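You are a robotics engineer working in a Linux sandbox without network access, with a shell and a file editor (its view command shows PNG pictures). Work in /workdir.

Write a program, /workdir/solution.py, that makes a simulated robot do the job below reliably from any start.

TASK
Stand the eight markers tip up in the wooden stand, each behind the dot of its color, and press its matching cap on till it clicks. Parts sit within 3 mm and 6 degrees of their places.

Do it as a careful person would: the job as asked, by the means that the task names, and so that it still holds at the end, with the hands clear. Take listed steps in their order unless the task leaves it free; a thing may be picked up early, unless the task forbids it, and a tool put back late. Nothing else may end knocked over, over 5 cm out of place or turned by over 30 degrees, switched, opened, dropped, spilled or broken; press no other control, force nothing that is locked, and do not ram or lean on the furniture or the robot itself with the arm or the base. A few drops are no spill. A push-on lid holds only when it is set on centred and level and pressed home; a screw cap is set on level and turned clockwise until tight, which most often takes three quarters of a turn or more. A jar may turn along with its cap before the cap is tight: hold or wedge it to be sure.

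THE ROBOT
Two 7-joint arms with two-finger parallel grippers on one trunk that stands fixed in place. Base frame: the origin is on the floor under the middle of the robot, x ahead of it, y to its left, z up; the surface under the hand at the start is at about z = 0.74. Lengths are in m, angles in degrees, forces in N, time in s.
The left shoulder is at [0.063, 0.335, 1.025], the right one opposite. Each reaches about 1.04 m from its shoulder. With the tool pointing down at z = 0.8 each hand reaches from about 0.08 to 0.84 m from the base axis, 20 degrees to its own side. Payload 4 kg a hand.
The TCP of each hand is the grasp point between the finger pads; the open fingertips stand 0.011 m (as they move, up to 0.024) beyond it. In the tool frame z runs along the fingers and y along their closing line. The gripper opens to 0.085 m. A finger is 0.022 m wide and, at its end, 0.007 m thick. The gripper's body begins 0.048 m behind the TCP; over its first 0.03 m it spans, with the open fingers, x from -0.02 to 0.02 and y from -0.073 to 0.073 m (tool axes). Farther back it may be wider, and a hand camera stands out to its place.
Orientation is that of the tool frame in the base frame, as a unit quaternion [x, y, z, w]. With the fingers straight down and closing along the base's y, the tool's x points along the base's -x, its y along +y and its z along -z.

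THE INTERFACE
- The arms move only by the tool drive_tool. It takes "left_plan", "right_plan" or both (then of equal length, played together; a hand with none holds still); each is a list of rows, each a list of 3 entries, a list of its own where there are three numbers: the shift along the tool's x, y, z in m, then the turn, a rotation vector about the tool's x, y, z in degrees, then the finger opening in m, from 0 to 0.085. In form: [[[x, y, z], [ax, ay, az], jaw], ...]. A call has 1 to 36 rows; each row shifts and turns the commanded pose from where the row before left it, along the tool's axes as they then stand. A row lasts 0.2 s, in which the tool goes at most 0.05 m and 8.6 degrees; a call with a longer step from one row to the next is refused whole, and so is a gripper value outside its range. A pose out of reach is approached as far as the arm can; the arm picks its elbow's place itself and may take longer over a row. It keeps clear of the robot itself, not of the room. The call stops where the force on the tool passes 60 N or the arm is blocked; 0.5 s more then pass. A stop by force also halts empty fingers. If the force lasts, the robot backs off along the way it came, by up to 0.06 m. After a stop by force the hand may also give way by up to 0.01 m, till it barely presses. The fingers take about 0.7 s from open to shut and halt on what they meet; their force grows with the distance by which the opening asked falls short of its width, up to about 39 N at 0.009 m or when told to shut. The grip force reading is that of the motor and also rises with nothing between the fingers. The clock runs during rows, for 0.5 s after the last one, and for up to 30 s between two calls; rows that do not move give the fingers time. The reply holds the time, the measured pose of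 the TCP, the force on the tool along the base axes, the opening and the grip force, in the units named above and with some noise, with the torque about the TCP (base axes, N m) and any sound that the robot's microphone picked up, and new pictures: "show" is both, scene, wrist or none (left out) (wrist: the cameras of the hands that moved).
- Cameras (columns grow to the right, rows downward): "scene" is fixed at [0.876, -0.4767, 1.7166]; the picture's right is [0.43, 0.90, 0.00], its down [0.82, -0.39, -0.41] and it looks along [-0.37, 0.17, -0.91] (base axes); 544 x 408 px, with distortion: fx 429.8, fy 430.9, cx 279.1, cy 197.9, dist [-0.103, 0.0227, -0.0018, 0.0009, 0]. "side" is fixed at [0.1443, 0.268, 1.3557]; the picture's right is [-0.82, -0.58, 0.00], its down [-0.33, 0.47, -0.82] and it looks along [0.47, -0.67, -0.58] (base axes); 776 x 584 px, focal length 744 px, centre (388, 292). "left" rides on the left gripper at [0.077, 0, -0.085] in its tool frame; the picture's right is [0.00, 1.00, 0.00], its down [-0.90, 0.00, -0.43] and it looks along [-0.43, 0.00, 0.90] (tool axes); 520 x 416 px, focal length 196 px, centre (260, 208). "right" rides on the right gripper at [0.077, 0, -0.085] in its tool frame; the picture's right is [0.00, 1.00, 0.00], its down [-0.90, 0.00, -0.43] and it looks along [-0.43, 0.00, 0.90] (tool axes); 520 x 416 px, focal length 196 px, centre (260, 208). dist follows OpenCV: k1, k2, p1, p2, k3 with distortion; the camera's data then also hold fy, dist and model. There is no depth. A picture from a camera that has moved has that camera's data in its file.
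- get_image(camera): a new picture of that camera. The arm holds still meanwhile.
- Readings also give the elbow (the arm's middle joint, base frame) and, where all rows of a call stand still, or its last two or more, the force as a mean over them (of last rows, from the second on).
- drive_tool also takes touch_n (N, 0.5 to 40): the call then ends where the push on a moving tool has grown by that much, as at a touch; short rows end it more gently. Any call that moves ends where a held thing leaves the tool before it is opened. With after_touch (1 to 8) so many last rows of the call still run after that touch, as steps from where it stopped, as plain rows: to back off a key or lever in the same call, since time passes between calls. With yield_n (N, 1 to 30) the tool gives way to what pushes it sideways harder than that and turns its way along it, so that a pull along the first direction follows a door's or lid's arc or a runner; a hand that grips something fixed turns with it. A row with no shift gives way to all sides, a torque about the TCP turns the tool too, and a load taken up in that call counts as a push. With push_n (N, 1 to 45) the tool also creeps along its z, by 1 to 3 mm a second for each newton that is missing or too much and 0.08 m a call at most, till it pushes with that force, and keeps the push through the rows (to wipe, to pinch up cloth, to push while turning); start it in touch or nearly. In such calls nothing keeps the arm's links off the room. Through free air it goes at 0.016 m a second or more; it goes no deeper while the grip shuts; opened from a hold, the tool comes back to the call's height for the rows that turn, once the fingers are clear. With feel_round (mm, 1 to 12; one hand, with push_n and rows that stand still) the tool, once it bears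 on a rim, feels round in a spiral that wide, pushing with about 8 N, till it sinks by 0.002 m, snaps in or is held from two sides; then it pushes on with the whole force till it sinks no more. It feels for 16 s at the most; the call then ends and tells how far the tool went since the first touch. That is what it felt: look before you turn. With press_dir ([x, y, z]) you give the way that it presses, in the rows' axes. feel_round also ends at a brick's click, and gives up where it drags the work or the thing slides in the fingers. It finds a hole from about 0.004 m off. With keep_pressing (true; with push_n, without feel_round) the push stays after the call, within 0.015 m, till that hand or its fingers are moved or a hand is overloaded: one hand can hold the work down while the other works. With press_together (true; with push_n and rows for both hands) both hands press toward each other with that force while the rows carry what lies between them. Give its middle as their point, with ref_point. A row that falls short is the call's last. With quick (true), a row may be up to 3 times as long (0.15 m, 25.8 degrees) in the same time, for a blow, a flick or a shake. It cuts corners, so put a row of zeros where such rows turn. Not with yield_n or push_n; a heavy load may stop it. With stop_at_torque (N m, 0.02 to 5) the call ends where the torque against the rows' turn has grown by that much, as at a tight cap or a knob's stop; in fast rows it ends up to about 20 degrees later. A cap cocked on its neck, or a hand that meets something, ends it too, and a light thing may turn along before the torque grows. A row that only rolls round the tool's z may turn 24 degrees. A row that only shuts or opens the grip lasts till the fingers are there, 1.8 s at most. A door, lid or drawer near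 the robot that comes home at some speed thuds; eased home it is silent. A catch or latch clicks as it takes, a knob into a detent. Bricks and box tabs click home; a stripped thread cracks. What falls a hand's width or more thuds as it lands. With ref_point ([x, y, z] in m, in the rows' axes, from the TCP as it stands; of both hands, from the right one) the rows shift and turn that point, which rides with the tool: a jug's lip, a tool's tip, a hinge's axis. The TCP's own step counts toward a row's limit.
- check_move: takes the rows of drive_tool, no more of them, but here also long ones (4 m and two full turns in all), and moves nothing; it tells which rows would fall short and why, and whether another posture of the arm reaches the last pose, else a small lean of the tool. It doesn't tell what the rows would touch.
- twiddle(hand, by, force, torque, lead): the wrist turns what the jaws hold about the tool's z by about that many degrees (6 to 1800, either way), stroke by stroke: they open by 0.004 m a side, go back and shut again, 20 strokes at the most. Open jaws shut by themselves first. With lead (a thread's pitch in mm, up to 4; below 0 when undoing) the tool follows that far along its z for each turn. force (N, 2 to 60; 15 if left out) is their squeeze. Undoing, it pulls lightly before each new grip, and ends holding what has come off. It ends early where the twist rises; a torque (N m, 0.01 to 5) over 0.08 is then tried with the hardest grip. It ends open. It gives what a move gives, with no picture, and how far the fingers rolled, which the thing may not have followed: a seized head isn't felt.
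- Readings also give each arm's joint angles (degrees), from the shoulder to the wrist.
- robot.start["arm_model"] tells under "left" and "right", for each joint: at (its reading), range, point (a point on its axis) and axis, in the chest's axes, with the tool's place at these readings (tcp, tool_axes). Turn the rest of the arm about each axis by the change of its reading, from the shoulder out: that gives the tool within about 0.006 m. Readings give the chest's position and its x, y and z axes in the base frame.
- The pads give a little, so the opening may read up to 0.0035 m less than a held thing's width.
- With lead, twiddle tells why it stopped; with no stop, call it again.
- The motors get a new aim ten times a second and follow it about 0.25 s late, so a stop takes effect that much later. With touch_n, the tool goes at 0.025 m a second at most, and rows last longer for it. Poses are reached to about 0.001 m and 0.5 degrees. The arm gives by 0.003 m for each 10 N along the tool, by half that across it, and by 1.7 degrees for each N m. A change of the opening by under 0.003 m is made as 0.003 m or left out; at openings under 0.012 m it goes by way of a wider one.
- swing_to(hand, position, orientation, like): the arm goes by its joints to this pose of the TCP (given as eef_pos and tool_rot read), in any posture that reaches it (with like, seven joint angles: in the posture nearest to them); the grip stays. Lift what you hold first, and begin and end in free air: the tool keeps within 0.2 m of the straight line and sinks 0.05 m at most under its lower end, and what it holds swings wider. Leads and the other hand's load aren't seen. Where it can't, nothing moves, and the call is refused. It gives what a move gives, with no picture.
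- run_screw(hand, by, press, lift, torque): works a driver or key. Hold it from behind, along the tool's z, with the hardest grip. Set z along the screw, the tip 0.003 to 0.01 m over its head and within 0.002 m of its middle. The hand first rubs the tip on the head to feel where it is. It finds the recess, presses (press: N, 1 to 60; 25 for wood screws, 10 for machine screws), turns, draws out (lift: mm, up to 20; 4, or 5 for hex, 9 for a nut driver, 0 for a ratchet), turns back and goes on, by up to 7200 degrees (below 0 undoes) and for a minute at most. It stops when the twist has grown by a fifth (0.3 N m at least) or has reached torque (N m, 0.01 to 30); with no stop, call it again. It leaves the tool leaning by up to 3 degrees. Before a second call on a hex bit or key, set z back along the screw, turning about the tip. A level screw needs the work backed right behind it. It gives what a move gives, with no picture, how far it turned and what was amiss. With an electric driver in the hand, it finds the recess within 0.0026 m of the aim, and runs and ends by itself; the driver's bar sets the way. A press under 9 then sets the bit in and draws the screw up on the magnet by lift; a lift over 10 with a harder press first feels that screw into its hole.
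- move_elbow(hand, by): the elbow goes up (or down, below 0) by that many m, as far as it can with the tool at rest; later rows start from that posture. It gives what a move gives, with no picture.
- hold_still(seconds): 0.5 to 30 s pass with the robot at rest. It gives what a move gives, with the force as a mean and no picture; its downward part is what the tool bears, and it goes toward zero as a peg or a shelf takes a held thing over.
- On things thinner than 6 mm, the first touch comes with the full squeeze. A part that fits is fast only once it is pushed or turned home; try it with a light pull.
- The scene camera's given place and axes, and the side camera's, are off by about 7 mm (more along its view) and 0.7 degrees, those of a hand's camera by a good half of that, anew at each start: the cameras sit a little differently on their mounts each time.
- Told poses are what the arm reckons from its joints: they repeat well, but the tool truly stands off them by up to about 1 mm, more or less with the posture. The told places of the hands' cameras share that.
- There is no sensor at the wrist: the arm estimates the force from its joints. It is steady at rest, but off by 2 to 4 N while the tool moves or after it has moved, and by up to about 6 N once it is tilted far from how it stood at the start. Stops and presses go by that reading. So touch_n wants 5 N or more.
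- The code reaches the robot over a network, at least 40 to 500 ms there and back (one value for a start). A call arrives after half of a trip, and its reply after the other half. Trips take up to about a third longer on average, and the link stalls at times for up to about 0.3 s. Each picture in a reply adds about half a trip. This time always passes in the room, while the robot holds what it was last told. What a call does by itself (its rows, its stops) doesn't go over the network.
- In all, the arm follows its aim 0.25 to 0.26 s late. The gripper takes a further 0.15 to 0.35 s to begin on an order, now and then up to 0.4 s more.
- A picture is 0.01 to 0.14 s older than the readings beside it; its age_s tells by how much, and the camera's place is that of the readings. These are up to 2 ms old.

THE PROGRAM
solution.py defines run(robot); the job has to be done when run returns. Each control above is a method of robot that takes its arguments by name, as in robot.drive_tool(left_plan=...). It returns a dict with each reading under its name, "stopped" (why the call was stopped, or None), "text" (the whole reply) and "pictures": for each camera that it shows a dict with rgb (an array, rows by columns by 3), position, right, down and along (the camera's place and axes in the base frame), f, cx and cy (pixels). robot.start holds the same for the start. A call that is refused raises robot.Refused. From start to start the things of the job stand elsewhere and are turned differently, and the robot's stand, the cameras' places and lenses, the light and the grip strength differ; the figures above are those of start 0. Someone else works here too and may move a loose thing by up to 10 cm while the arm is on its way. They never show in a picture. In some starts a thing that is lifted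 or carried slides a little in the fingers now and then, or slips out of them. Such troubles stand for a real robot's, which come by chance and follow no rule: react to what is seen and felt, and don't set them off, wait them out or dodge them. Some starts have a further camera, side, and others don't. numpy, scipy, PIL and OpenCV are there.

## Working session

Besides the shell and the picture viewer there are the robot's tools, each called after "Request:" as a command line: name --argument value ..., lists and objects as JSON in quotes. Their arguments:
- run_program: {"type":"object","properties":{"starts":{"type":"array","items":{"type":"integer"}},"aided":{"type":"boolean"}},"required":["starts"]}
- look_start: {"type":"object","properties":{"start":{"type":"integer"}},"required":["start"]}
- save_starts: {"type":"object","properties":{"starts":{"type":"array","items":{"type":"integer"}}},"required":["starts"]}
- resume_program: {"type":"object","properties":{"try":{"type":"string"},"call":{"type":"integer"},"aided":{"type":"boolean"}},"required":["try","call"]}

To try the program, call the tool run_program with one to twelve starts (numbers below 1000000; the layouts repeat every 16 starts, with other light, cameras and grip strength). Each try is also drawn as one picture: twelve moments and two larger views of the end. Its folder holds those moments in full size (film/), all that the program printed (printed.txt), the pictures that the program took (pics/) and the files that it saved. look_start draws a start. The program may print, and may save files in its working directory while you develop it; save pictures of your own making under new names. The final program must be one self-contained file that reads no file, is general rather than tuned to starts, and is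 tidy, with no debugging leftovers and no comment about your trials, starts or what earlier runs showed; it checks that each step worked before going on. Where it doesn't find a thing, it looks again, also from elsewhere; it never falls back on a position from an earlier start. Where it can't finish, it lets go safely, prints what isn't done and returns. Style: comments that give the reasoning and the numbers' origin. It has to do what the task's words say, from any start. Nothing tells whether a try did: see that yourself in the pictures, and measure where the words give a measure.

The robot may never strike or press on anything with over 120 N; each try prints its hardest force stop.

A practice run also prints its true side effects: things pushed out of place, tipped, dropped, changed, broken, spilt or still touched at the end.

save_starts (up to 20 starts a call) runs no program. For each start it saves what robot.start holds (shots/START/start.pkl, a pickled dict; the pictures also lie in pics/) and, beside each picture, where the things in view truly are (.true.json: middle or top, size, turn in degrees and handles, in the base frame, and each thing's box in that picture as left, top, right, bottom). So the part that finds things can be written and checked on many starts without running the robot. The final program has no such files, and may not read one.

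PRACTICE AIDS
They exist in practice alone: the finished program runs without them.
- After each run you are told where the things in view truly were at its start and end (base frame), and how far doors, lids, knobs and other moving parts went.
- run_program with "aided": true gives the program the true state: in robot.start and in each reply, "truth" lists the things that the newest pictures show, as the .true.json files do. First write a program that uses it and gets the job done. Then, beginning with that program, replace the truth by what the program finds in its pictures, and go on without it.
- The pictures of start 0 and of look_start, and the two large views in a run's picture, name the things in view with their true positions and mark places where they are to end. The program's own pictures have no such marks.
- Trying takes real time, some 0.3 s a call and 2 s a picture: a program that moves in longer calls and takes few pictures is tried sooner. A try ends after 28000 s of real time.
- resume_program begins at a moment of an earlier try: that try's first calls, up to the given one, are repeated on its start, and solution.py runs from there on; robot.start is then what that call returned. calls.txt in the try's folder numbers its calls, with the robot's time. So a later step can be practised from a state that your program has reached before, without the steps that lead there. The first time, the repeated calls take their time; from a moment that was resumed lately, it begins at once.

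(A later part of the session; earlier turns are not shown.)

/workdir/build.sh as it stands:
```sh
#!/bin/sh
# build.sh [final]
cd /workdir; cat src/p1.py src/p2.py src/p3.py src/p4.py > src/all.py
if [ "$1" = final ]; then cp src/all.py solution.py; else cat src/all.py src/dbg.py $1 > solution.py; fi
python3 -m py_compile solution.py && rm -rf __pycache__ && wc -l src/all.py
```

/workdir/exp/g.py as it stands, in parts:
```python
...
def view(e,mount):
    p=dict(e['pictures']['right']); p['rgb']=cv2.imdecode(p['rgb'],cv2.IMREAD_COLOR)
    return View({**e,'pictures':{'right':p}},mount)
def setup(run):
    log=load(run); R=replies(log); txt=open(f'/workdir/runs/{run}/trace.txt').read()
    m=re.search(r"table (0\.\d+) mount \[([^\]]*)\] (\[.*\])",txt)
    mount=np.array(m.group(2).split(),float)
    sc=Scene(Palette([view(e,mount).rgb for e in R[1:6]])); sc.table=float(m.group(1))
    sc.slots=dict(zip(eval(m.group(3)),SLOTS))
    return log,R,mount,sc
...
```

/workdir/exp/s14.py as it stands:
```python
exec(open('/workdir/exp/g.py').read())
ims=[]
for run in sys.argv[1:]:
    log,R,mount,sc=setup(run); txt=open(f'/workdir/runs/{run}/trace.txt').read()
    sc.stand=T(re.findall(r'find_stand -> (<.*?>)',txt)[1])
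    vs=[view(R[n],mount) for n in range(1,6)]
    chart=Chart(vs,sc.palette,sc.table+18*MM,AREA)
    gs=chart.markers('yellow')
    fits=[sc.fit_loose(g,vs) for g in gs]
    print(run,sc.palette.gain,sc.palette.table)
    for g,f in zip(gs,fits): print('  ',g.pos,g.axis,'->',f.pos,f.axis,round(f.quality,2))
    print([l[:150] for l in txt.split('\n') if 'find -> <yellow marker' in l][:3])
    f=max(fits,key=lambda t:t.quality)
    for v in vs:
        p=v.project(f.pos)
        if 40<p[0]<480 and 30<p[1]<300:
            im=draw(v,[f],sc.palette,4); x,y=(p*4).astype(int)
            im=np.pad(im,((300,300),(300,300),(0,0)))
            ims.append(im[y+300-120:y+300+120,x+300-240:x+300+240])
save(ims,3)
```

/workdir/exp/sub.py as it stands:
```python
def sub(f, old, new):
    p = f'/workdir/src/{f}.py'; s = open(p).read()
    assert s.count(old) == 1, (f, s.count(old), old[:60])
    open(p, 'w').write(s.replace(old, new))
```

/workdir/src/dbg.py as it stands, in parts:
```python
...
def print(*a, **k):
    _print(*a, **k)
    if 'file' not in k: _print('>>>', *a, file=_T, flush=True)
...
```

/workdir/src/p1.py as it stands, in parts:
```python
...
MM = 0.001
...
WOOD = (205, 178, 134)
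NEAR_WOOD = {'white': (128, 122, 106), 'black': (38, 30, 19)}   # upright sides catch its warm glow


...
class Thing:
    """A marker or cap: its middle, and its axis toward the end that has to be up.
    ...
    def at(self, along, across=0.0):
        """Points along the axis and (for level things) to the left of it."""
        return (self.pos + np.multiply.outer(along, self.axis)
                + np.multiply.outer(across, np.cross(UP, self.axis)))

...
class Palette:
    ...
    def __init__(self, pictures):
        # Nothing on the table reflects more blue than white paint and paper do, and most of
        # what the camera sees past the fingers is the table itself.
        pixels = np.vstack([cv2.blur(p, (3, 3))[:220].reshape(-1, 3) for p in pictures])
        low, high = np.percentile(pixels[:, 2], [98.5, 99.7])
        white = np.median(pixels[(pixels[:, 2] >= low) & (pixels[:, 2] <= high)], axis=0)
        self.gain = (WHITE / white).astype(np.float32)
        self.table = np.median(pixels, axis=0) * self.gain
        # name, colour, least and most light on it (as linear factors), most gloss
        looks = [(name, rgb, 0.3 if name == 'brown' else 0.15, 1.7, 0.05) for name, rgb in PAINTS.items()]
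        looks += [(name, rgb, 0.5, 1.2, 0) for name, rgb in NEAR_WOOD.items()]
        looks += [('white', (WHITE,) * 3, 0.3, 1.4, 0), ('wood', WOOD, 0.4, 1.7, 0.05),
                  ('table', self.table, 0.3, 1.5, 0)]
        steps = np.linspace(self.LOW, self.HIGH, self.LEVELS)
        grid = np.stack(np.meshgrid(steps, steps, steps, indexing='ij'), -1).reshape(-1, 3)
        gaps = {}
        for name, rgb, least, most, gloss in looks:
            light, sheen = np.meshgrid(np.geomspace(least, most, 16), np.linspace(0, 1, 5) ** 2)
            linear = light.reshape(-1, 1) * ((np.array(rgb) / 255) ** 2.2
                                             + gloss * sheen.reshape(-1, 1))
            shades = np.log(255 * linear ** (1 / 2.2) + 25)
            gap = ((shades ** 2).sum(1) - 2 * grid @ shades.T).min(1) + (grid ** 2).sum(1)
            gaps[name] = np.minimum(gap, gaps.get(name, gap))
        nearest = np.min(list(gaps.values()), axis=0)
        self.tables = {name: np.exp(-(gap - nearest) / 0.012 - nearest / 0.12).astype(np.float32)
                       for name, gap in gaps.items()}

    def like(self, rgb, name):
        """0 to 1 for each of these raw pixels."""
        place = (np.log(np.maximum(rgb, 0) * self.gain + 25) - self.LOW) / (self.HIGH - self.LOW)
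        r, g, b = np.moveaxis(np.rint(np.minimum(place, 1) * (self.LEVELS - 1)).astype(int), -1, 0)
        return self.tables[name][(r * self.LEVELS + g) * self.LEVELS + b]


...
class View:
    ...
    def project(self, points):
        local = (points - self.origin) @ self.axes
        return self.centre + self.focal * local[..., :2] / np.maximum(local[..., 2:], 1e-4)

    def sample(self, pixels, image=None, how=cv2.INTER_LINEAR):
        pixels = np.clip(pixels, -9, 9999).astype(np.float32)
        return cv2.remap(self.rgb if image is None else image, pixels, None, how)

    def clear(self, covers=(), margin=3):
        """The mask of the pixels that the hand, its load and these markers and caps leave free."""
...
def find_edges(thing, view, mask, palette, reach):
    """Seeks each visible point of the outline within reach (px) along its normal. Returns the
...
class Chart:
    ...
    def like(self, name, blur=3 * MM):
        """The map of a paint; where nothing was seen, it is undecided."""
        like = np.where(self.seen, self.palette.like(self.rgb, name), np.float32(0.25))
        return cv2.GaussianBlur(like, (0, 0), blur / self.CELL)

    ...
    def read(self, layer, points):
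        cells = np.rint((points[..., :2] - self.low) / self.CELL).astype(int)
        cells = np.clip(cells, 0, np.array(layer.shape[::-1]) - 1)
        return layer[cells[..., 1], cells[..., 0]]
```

View /workdir/v/a.png

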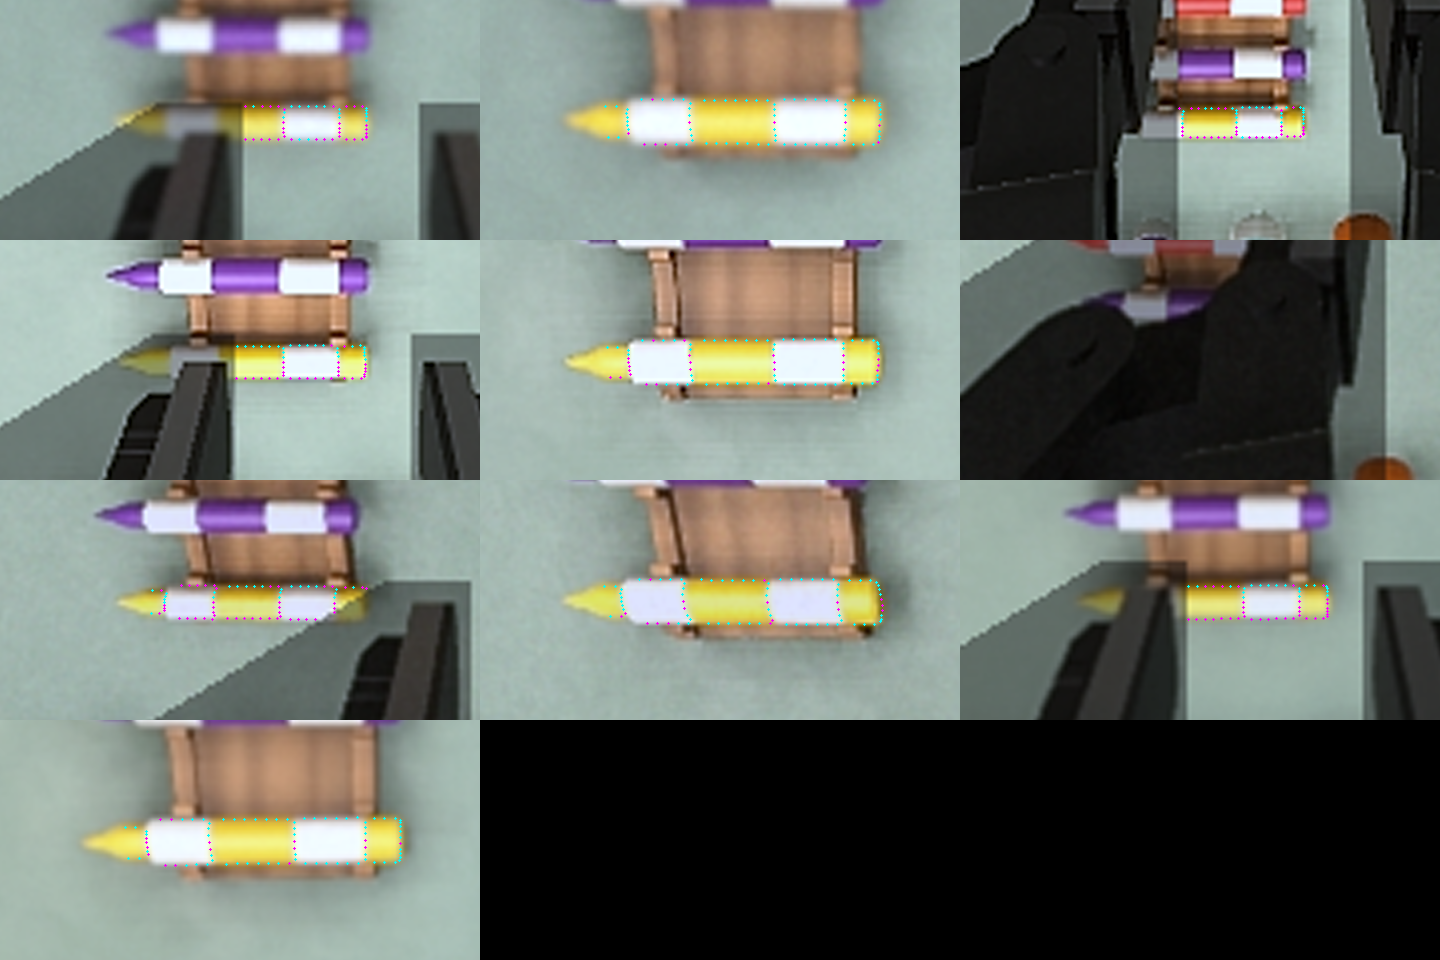

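```bash
cd /workdir && cat > exp/s15.py <<'E'
exec(open('/workdir/exp/g.py').read())
for run,pos in (('012_start26',[.5916,-.0134,.761]),('012_start29',[.593,-.014,.761]),('012_start21',[.6935,-.0139,.76])):
    log,R,mount,sc=setup(run)
    vs=[view(R[n],mount) for n in range(1,6)]
    f=Thing('marker','yellow',np.array(pos),X)
    print(run)
    for v in vs:
        P,n,off,su=find_edges(f,v,v.clear(),sc.palette,2)
        if len(P): print('  n',len(P),'suits',su.mean().round(2),'in',(abs(off)<1).mean().round(2),'dist',np.linalg.norm(v.origin-f.pos).round(2))
        if len(P)>60:
            pts=f.at(-5*MM,np.linspace(-9,9,10)*MM)
            px=v.sample(v.project(pts)[None])[0]
            print((px*sc.palette.gain).round().astype(int).tolist())
            for c in ('yellow','wood','table','white','orange'): print('     ',c,sc.palette.like(px,c).round(2))
            pts=f.at(-33*MM,np.linspace(-9,9,10)*MM)
            px=v.sample(v.project(pts)[None])[0]
            print((px*sc.palette.gain).round().astype(int).tolist())
            for c in ('white','table'): print('     ',c,sc.palette.like(px,c).round(2))
E
python3 exp/s15.py; cat exp/reg.py
```

```text
012_start26
  n 56 suits 0.35 in 0.75 dist 0.51
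  n 52 suits 0.48 in 0.88 dist 0.39
  n 84 suits 0.74 in 1.0 dist 0.32
[[163, 127, 67], [203, 168, 59], [232, 202, 62], [242, 225, 85], [249, 240, 116], [249, 241, 120], [246, 234, 103], [241, 221, 87], [219, 191, 83], [176, 144, 80]]
      yellow [0.73 0.96 0.99 0.92 0.54 0.54 0.82 0.92 0.95 0.65]
      wood [0.04 0.   0.   0.   0.56 0.56 0.   0.   0.   0.58]
      table [0. 0. 0. 0. 0. 0. 0. 0. 0. 0.]
      white [0. 0. 0. 0. 0. 0. 0. 0. 0. 0.]
      orange [0.63 0.   0.   0.   0.   0.   0.   0.   0.   0.28]
[[160, 142, 132], [206, 198, 200], [231, 233, 242], [242, 251, 265], [244, 256, 275], [245, 257, 277], [246, 257, 275], [243, 249, 263], [224, 221, 225], [179, 160, 151]]
      white [0.94 0.97 1.   0.94 0.98 0.98 0.98 0.98 0.99 0.71]
      table [0.32 0.32 0.   0.   0.   0.   0.   0.   0.03 0.13]
012_start29
  n 64 suits 0.57 in 0.84 dist 0.51
[[144, 108, 11], [171, 134, 16], [201, 163, 27], [214, 182, 40], [226, 202, 60], [234, 224, 94], [237, 238, 122], [237, 249, 148], [237, 249, 155], [236, 247, 159]]
      yellow [0.96 0.99 0.99 0.99 0.95 0.86 0.   0.   0.   0.  ]
      wood [0.   0.   0.   0.   0.   0.   0.7  0.78 0.83 0.83]
      table [0. 0. 0. 0. 0. 0. 0. 0. 0. 0.]
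      white [0. 0. 0. 0. 0. 0. 0. 0. 0. 0.]
      orange [0. 0. 0. 0. 0. 0. 0. 0. 0. 0.]
[[150, 138, 133], [172, 163, 161], [200, 195, 196], [218, 217, 223], [232, 235, 246], [236, 245, 262], [237, 249, 272], [237, 248, 276], [237, 249, 277], [237, 250, 278]]
      white [0.98 0.98 0.98 0.99 0.97 0.94 0.94 0.94 0.87 0.87]
      table [0.42 0.62 0.39 0.31 0.01 0.   0.   0.   0.   0.  ]
  n 54 suits 0.54 in 0.96 dist 0.39
  n 84 suits 0.63 in 0.99 dist 0.33
[[157, 120, 65], [212, 179, 61], [236, 216, 67], [237, 234, 108], [237, 247, 152], [237, 249, 164], [237, 245, 135], [237, 236, 107], [222, 204, 102], [168, 135, 82]]
      yellow [0.75 0.97 0.93 0.64 0.   0.   0.   0.64 0.67 0.03]
      wood [0.02 0.   0.   0.03 0.83 0.86 0.69 0.03 0.09 0.75]
      table [0. 0. 0. 0. 0. 0. 0. 0. 0. 0.]
      white [0.   0.   0.   0.   0.   0.01 0.   0.   0.   0.  ]
      orange [0.55 0.   0.   0.   0.   0.   0.   0.   0.   0.05]
[[146, 120, 102], [219, 212, 214], [237, 246, 260], [237, 249, 275], [237, 249, 282], [236, 249, 284], [235, 248, 281], [237, 248, 276], [223, 226, 240], [178, 145, 125]]
      white [0.44 0.99 0.94 0.94 0.87 0.87 0.87 0.94 0.98 0.03]
      table [0.   0.31 0.   0.   0.   0.   0.   0.   0.15 0.  ]
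012_start21
  n 68 suits 0.52 in 0.79 dist 0.41
[[133, 98, 34], [167, 129, 31], [193, 160, 39], [214, 190, 65], [222, 216, 103], [223, 228, 131], [223, 228, 140], [223, 228, 137], [222, 225, 139], [192, 195, 134]]
      yellow [0.95 0.95 0.96 0.96 0.67 0.   0.   0.   0.   0.  ]
      wood [0.   0.   0.   0.   0.02 0.69 0.78 0.78 0.87 0.94]
      table [0.   0.   0.   0.   0.   0.   0.   0.   0.   0.01]
      white [0.   0.   0.   0.   0.   0.   0.   0.   0.   0.01]
      orange [0.01 0.   0.   0.   0.   0.   0.   0.   0.   0.  ]
[[132, 119, 110], [163, 154, 149], [192, 188, 188], [216, 217, 229], [223, 227, 248], [223, 228, 253], [223, 228, 255], [223, 228, 256], [221, 227, 252], [200, 211, 219]]
      white [0.97 0.94 0.99 0.98 0.94 0.94 0.94 0.94 0.94 0.97]
      table [0.17 0.61 0.19 0.   0.   0.   0.   0.   0.   0.  ]
  n 84 suits 0.72 in 0.99 dist 0.35
[[161, 126, 75], [199, 166, 56], [219, 196, 55], [223, 219, 92], [223, 228, 131], [223, 228, 132], [223, 228, 109], [222, 214, 82], [212, 184, 83], [178, 140, 89]]
      yellow [0.06 0.96 0.97 0.77 0.   0.   0.56 0.9  0.87 0.  ]
      wood [0.74 0.   0.   0.   0.78 0.78 0.14 0.   0.   0.78]
      table [0. 0. 0. 0. 0. 0. 0. 0. 0. 0.]
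      white [0. 0. 0. 0. 0. 0. 0. 0. 0. 0.]
      orange [0.07 0.   0.   0.   0.   0.   0.   0.   0.   0.1 ]
[[146, 124, 113], [206, 198, 198], [223, 224, 236], [221, 224, 247], [220, 225, 253], [221, 226, 255], [221, 227, 255], [223, 228, 248], [223, 220, 225], [160, 135, 117]]
      white [0.96 0.98 0.98 0.92 0.92 0.92 0.92 0.94 0.99 0.58]
      table [0.07 0.06 0.   0.   0.   0.   0.   0.   0.   0.07]
# regression of fits on logged views: python3 exp/reg.py [glob] ; true-colour vs wrong-colour quality
exec(open('/workdir/exp/g.py').read())
import glob,multiprocessing
cv2.setNumThreads(1)
def events(run):
    log,R,mount,sc=setup(run); last={}
    for l in open(f'/workdir/runs/{run}/trace.txt'):
        m=re.match(r'\s+find_stand -> (<.*?>)',l)
        if m: sc.stand=T(m.group(1))
        m=re.match(r'\s+is_seated \[(\w+),(\w+)\] \[(.*?)\] -> (\w+)',l)
        if m:
            key=m.group(1,2); ns=list(map(int,re.findall(r'\d+',m.group(3))))
            if m.group(4)=='True': sc.placed.add(key)
            yield 'seat',sc,key,ns,m.group(4)=='True',R,mount
        m=re.match(r'\s+find -> (<.*?>|None).*\[(View.*?)\]\[(\w+),(\w+)\]',l)
        if m:
            key=m.group(3,4); ns=list(map(int,re.findall(r'\d+',m.group(2))))
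            if len(ns)==4: ns.append(ns[-1]+1)
            t=None if m.group(1)=='None' else T(m.group(1))
            if t and (t.pos[1]>.05 or t.pos[0]<.25): continue
            if t: last[key]=t
            elif run[:3]=='011': continue
            if key in last: yield 'find',sc,key,ns,last[key],R,mount
def one(run):
    out=[]; rng=np.random.default_rng(0); cache={}
    for what,sc,key,ns,t,R,mount in events(run):
        if what=='find' and run=='012_start16' and ns[0] in (124,131,163,220,235): continue
        if tuple(ns) not in cache: cache={tuple(ns):[view(R[n],mount) for n in ns]}
        vs=cache[tuple(ns)]
        if what=='find':
            g=replace(t,pos=t.pos+np.r_[rng.normal(0,1.5*MM,2),0])
            f=sc.fit_loose(g,vs)
            near={'red':['orange','brown'],'orange':['red','brown','yellow'],'brown':['red','orange','black'],'black':['brown','blue','green','purple'],'blue':['purple','black'],'purple':['blue','black'],'yellow':['orange'],'green':['black']}[t.colour]
            w=max((fit(replace(f,colour=c),vs,sc.palette,ON_TABLE,sc.standing(),reach=2).quality,c) for c in near) if ns[0]%3==1 else (0,'')
            out.append((what,run,key,ns[0],len(ns),f.quality,np.linalg.norm(f.pos-t.pos)*1e3,*w))
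        elif len(ns)==1 or not t or ns[0]%2:
            seat=sc.seat(*key); fr=shifts(0.7 * MM * X, 0.7 * MM * Y, 8 * MM * UP) + turns(1.5 * X, 1.5 * Y)
            f=fit(seat,vs,sc.palette,fr,sc.standing(but=key[1]))
            out.append(('seat%d'%t,run,key,ns[0],len(ns),f.quality,np.linalg.norm(f.pos-seat.pos)*1e3,0,''))
    return out
if __name__=='__main__':
    runs=[r[5:] for r in sorted(glob.glob('runs/'+(sys.argv[1] if sys.argv[1:] else '01[12]_*')))]
    rows=sum(multiprocessing.Pool(2).map(one,runs,1),[])
    for what in 'find','seat1','seat0':
        for kind in 'cap','marker':
            print(what,kind,*['%s %.2f/%.2f/%.2f'%(c[:3],*np.percentile([r[5] for r in rows if r[0]==what and r[2]==(kind,c)] or [0],[100,95,50] if what=='seat0' else [0,5,50])) for c in PAINTS])
    f=[r for r in rows if r[0]=='find']
    sh=lambda rs:print(*['%s %s V%d/%d q%.2f d%.1f w%.2f%s;'%(r[1][4:],r[2][1]+r[2][0][0],*r[3:]) for r in rs[:7]])
    print('lowest'); sh(sorted(f,key=lambda r:r[5])); print('farthest'); sh(sorted(f,key=lambda r:-r[6])); print('wrong'); sh(sorted(f,key=lambda r:-r[7]))
    print('seat1 low'); sh(sorted([r for r in rows if r[0]=='seat1'],key=lambda r:r[5])); print('seat1 far'); sh(sorted([r for r in rows if r[0]=='seat1'],key=lambda r:-r[6])); print('seat0 high'); sh(sorted([r for r in rows if r[0]=='seat0'],key=lambda r:-r[5]))
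```

```bash
cd /workdir && cat exp/sub.py && (time python3 exp/reg.py > v/reg_before.txt); python3 - <<'E'
exec(open('/workdir/exp/sub.py').read())
sub('p1',"""NEAR_WOOD = {'white': (128, 122, 106), 'black': (38, 30, 19)}   # upright sides catch its warm glow
""","""# Upright sides catch the wood's warm glow, and yellow burns out where it faces the lamp.
OTHER_LOOKS = {'white': (128, 122, 106), 'black': (38, 30, 19), 'yellow': (222, 226, 122)}
""")
sub('p1',"in NEAR_WOOD.items()]","in OTHER_LOOKS.items()]")
E
./build.sh; python3 exp/reg.py > v/reg_after.txt; cat v/reg_before.txt; echo; cat v/reg_after.txt; python3 exp/s14.py 012_start{26,29,21} 011_start2 | grep -v find
```

```text
def sub(f, old, new):
    p = f'/workdir/src/{f}.py'; s = open(p).read()
    assert s.count(old) == 1, (f, s.count(old), old[:60])
    open(p, 'w').write(s.replace(old, new))
1489 src/all.py
find cap red 0.67/0.78/0.93 ora 0.60/0.67/0.92 yel 0.57/0.67/0.87 gre 0.59/0.72/0.94 blu 0.73/0.82/0.95 pur 0.68/0.81/0.95 bro 0.57/0.66/0.90 bla 0.60/0.65/0.94
find marker red 0.76/0.79/0.90 ora 0.61/0.79/0.90 yel 0.37/0.57/0.88 gre 0.57/0.78/0.90 blu 0.67/0.80/0.92 pur 0.53/0.75/0.91 bro 0.54/0.78/0.86 bla 0.66/0.77/0.90
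seat1 cap red 0.83/0.86/0.92 ora 0.78/0.83/0.95 yel 0.75/0.78/0.91 gre 0.91/0.92/0.96 blu 0.89/0.91/0.97 pur 0.86/0.91/0.98 bro 0.67/0.82/0.96 bla 0.77/0.85/0.97
seat1 marker red 0.60/0.62/0.73 ora 0.60/0.66/0.75 yel 0.60/0.62/0.77 gre 0.59/0.60/0.78 blu 0.65/0.68/0.78 pur 0.66/0.68/0.77 bro 0.57/0.65/0.73 bla 0.60/0.62/0.77
seat0 cap red 0.97/0.96/0.13 ora 0.26/0.24/0.14 yel 0.20/0.18/0.06 gre 0.96/0.21/0.16 blu 0.98/0.21/0.15 pur 0.98/0.22/0.15 bro 0.99/0.22/0.14 bla 0.27/0.25/0.18
seat0 marker red 0.09/0.08/0.04 ora 0.18/0.18/0.08 yel 0.05/0.05/0.05 gre 0.08/0.07/0.04 blu 0.05/0.05/0.04 pur 0.08/0.07/0.04 bro 0.20/0.19/0.17 bla 0.85/0.76/0.38
lowest
start29 yellowm V52/5 q0.37 d3.6 w0.17orange; start29 yellowm V66/5 q0.49 d2.0 w0.00; start29 yellowm V61/5 q0.51 d2.2 w0.20orange; start29 purplem V52/5 q0.53 d0.2 w0.16black; start8 purplem V47/5 q0.54 d0.6 w0.00; start21 brownm V37/5 q0.54 d2.5 w0.28orange; start8 purplem V41/5 q0.56 d0.2 w0.00;
farthest
start29 yellowm V52/5 q0.37 d3.6 w0.17orange; start21 brownm V37/5 q0.54 d2.5 w0.28orange; start25 brownm V1/5 q0.84 d2.2 w0.31black; start29 yellowm V61/5 q0.51 d2.2 w0.20orange; start5 brownm V128/1 q0.82 d2.2 w0.00; start3 orangem V36/1 q0.91 d2.2 w0.00; start30 orangem V71/1 q0.91 d2.1 w0.00;
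wrong
start4 blackm V73/1 q0.88 d0.4 w0.53brown; start8 brownm V37/1 q0.84 d1.3 w0.48orange; start1 brownm V67/1 q0.84 d1.2 w0.48orange; start4 brownm V1/5 q0.83 d0.3 w0.46orange; start8 brownm V1/5 q0.87 d0.3 w0.42orange; start29 brownm V52/5 q0.77 d0.2 w0.42orange; start26 blackm V1/5 q0.82 d0.9 w0.42brown;
seat1 low
start4 brownm V71/1 q0.57 d0.5 w0.00; start4 greenm V79/2 q0.59 d2.3 w0.00; start7 orangem V36/1 q0.60 d0.2 w0.00; start8 blackm V119/2 q0.60 d1.3 w0.00; start4 redm V79/2 q0.60 d2.2 w0.00; start16 yellowm V83/2 q0.60 d1.6 w0.00; start4 greenm V81/2 q0.60 d2.2 w0.00;
seat1 far
start6 redc V118/1 q0.88 d3.1 w0.00; start6 purplec V149/1 q0.97 d3.1 w0.00; start26 greenc V107/1 q0.98 d2.9 w0.00; start6 yellowc V134/1 q0.91 d2.9 w0.00; start30 blackc V89/1 q0.94 d2.9 w0.00; start3 redc V89/1 q0.90 d2.8 w0.00; start3 greenc V103/1 q0.97 d2.8 w0.00;
seat0 high
start27 brownc V128/1 q0.99 d3.4 w0.00; start4 bluec V124/1 q0.98 d3.6 w0.00; start27 purplec V121/1 q0.98 d2.9 w0.00; start27 redc V94/1 q0.97 d3.0 w0.00; start4 greenc V117/1 q0.96 d3.2 w0.00; start16 redc V82/1 q0.96 d3.3 w0.00; start4 blackm V78/1 q0.85 d0.4 w0.00;

find cap red 0.67/0.78/0.93 ora 0.60/0.67/0.92 yel 0.72/0.81/0.91 gre 0.59/0.72/0.94 blu 0.73/0.82/0.95 pur 0.68/0.81/0.95 bro 0.57/0.66/0.90 bla 0.60/0.65/0.94
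find marker red 0.76/0.79/0.90 ora 0.61/0.79/0.90 yel 0.50/0.75/0.90 gre 0.57/0.78/0.90 blu 0.67/0.80/0.92 pur 0.53/0.75/0.91 bro 0.54/0.78/0.86 bla 0.66/0.77/0.90
seat1 cap red 0.83/0.86/0.92 ora 0.78/0.83/0.95 yel 0.86/0.88/0.94 gre 0.91/0.92/0.96 blu 0.89/0.91/0.97 pur 0.86/0.91/0.98 bro 0.67/0.82/0.96 bla 0.77/0.85/0.97
seat1 marker red 0.60/0.62/0.73 ora 0.60/0.66/0.75 yel 0.60/0.63/0.77 gre 0.59/0.60/0.78 blu 0.65/0.68/0.78 pur 0.66/0.68/0.77 bro 0.57/0.65/0.73 bla 0.60/0.62/0.77
seat0 cap red 0.97/0.96/0.13 ora 0.26/0.24/0.14 yel 0.20/0.19/0.08 gre 0.96/0.21/0.16 blu 0.98/0.21/0.15 pur 0.98/0.22/0.15 bro 0.99/0.22/0.14 bla 0.27/0.25/0.18
seat0 marker red 0.09/0.08/0.04 ora 0.18/0.18/0.08 yel 0.06/0.06/0.05 gre 0.08/0.07/0.04 blu 0.05/0.05/0.04 pur 0.08/0.07/0.04 bro 0.20/0.19/0.17 bla 0.85/0.76/0.38
lowest
start29 yellowm V52/5 q0.50 d2.9 w0.16orange; start29 purplem V52/5 q0.53 d0.2 w0.16black; start8 purplem V47/5 q0.54 d0.6 w0.00; start21 brownm V37/5 q0.54 d2.5 w0.28orange; start8 purplem V41/5 q0.56 d0.2 w0.00; start29 greenm V52/5 q0.57 d0.2 w0.19black; start29 brownc V156/1 q0.57 d0.1 w0.00;
farthest
start29 yellowm V61/5 q0.76 d3.1 w0.19orange; start29 yellowm V52/5 q0.50 d2.9 w0.16orange; start21 brownm V37/5 q0.54 d2.5 w0.28orange; start29 yellowm V66/5 q0.64 d2.3 w0.00; start25 brownm V1/5 q0.84 d2.2 w0.31black; start5 brownm V128/1 q0.82 d2.2 w0.00; start3 orangem V36/1 q0.91 d2.2 w0.00;
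wrong
start4 blackm V73/1 q0.88 d0.4 w0.53brown; start8 brownm V37/1 q0.84 d1.3 w0.48orange; start1 brownm V67/1 q0.84 d1.2 w0.48orange; start4 brownm V1/5 q0.83 d0.3 w0.46orange; start8 brownm V1/5 q0.87 d0.3 w0.42orange; start29 brownm V52/5 q0.77 d0.2 w0.42orange; start26 blackm V1/5 q0.82 d0.9 w0.42brown;
seat1 low
start4 brownm V71/1 q0.57 d0.5 w0.00; start4 greenm V79/2 q0.59 d2.3 w0.00; start7 orangem V36/1 q0.60 d0.2 w0.00; start8 blackm V119/2 q0.60 d1.3 w0.00; start4 redm V79/2 q0.60 d2.2 w0.00; start4 greenm V81/2 q0.60 d2.2 w0.00; start4 yellowm V79/2 q0.60 d1.8 w0.00;
seat1 far
start6 redc V118/1 q0.88 d3.1 w0.00; start6 purplec V149/1 q0.97 d3.1 w0.00; start26 greenc V107/1 q0.98 d2.9 w0.00; start6 yellowc V134/1 q0.95 d2.9 w0.00; start30 blackc V89/1 q0.94 d2.9 w0.00; start3 redc V89/1 q0.90 d2.8 w0.00; start3 greenc V103/1 q0.97 d2.8 w0.00;
seat0 high
start27 brownc V128/1 q0.99 d3.4 w0.00; start4 bluec V124/1 q0.98 d3.6 w0.00; start27 purplec V121/1 q0.98 d2.9 w0.00; start27 redc V94/1 q0.97 d3.0 w0.00; start4 greenc V117/1 q0.96 d3.2 w0.00; start16 redc V82/1 q0.96 d3.3 w0.00; start4 blackm V78/1 q0.85 d0.4 w0.00;
012_start26 [0.975 1.041 1.151] [151.177 170.636 163.478]
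   [ 0.58  -0.016  0.758] [-1.  0.  0.] -> [ 0.579 -0.013  0.761] [-1.     0.001  0.023] 0.47
   [ 0.592 -0.016  0.758] [ 1. -0. -0.] -> [ 0.591 -0.013  0.761] [ 1.    -0.001  0.001] 0.73
   [ 0.634 -0.014  0.758] [-0.998 -0.07   0.   ] -> [ 0.636 -0.011  0.765] [-0.994 -0.108  0.001] 0.2
   [ 0.646 -0.013  0.758] [ 0.998  0.07  -0.   ] -> [ 0.632 -0.011  0.761] [0.999 0.036 0.001] 0.3
012_start29 [0.931 0.979 1.114] [161.276 180.45  171.855]
   [ 0.582 -0.018  0.759] [-1.  0.  0.] -> [ 0.582 -0.014  0.762] [-1.    -0.003  0.001] 0.51
   [ 0.594 -0.018  0.759] [ 1. -0. -0.] -> [ 0.593 -0.014  0.762] [1.    0.003 0.005] 0.76
   [ 0.636 -0.016  0.759] [-1.  0.  0.] -> [ 0.638 -0.012  0.763] [-0.995 -0.102  0.005] 0.23
   [ 0.648 -0.016  0.759] [ 1. -0. -0.] -> [ 0.633 -0.016  0.761] [ 0.999 -0.036 -0.007] 0.29
012_start21 [0.874 0.896 1.007] [141.361 152.314 144.496]
   [ 0.682 -0.018  0.757] [-1.  0.  0.] -> [ 0.684 -0.014  0.759] [-0.999 -0.016  0.042] 0.63
   [ 0.694 -0.018  0.757] [ 1. -0. -0.] -> [ 0.693 -0.014  0.76 ] [ 1.    -0.002  0.003] 0.74
   [ 0.702 -0.014  0.757] [0.998 0.07  0.   ] -> [ 0.694 -0.014  0.76 ] [ 1.    -0.001  0.002] 0.73
   [ 0.69  -0.015  0.757] [-0.998 -0.07  -0.   ] -> [ 0.684 -0.014  0.759] [-0.999 -0.017  0.041] 0.63
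011_start2 [0.959 1.006 1.096] [141.573 159.737 152.222]
   [ 0.582 -0.016  0.758] [-1.  0.  0.] -> [ 0.581 -0.014  0.762] [-1.     0.002  0.028] 0.59
   [ 0.594 -0.016  0.758] [ 1. -0. -0.] -> [ 0.592 -0.014  0.762] [ 1.     0.003 -0.003] 0.8
   [ 0.638 -0.014  0.758] [-0.998 -0.07   0.   ] -> [ 0.638 -0.017  0.761] [-0.992  0.122  0.002] 0.27
   [ 0.65  -0.013  0.758] [ 0.998  0.07  -0.   ] -> [ 0.648 -0.011  0.761] [ 0.998  0.062 -0.012] 0.32
real	0m57.544s
user	1m49.136s
sys	0m2.038s
```

```bash
cd /workdir && ./build.sh
```

```text
1489 src/all.py
```

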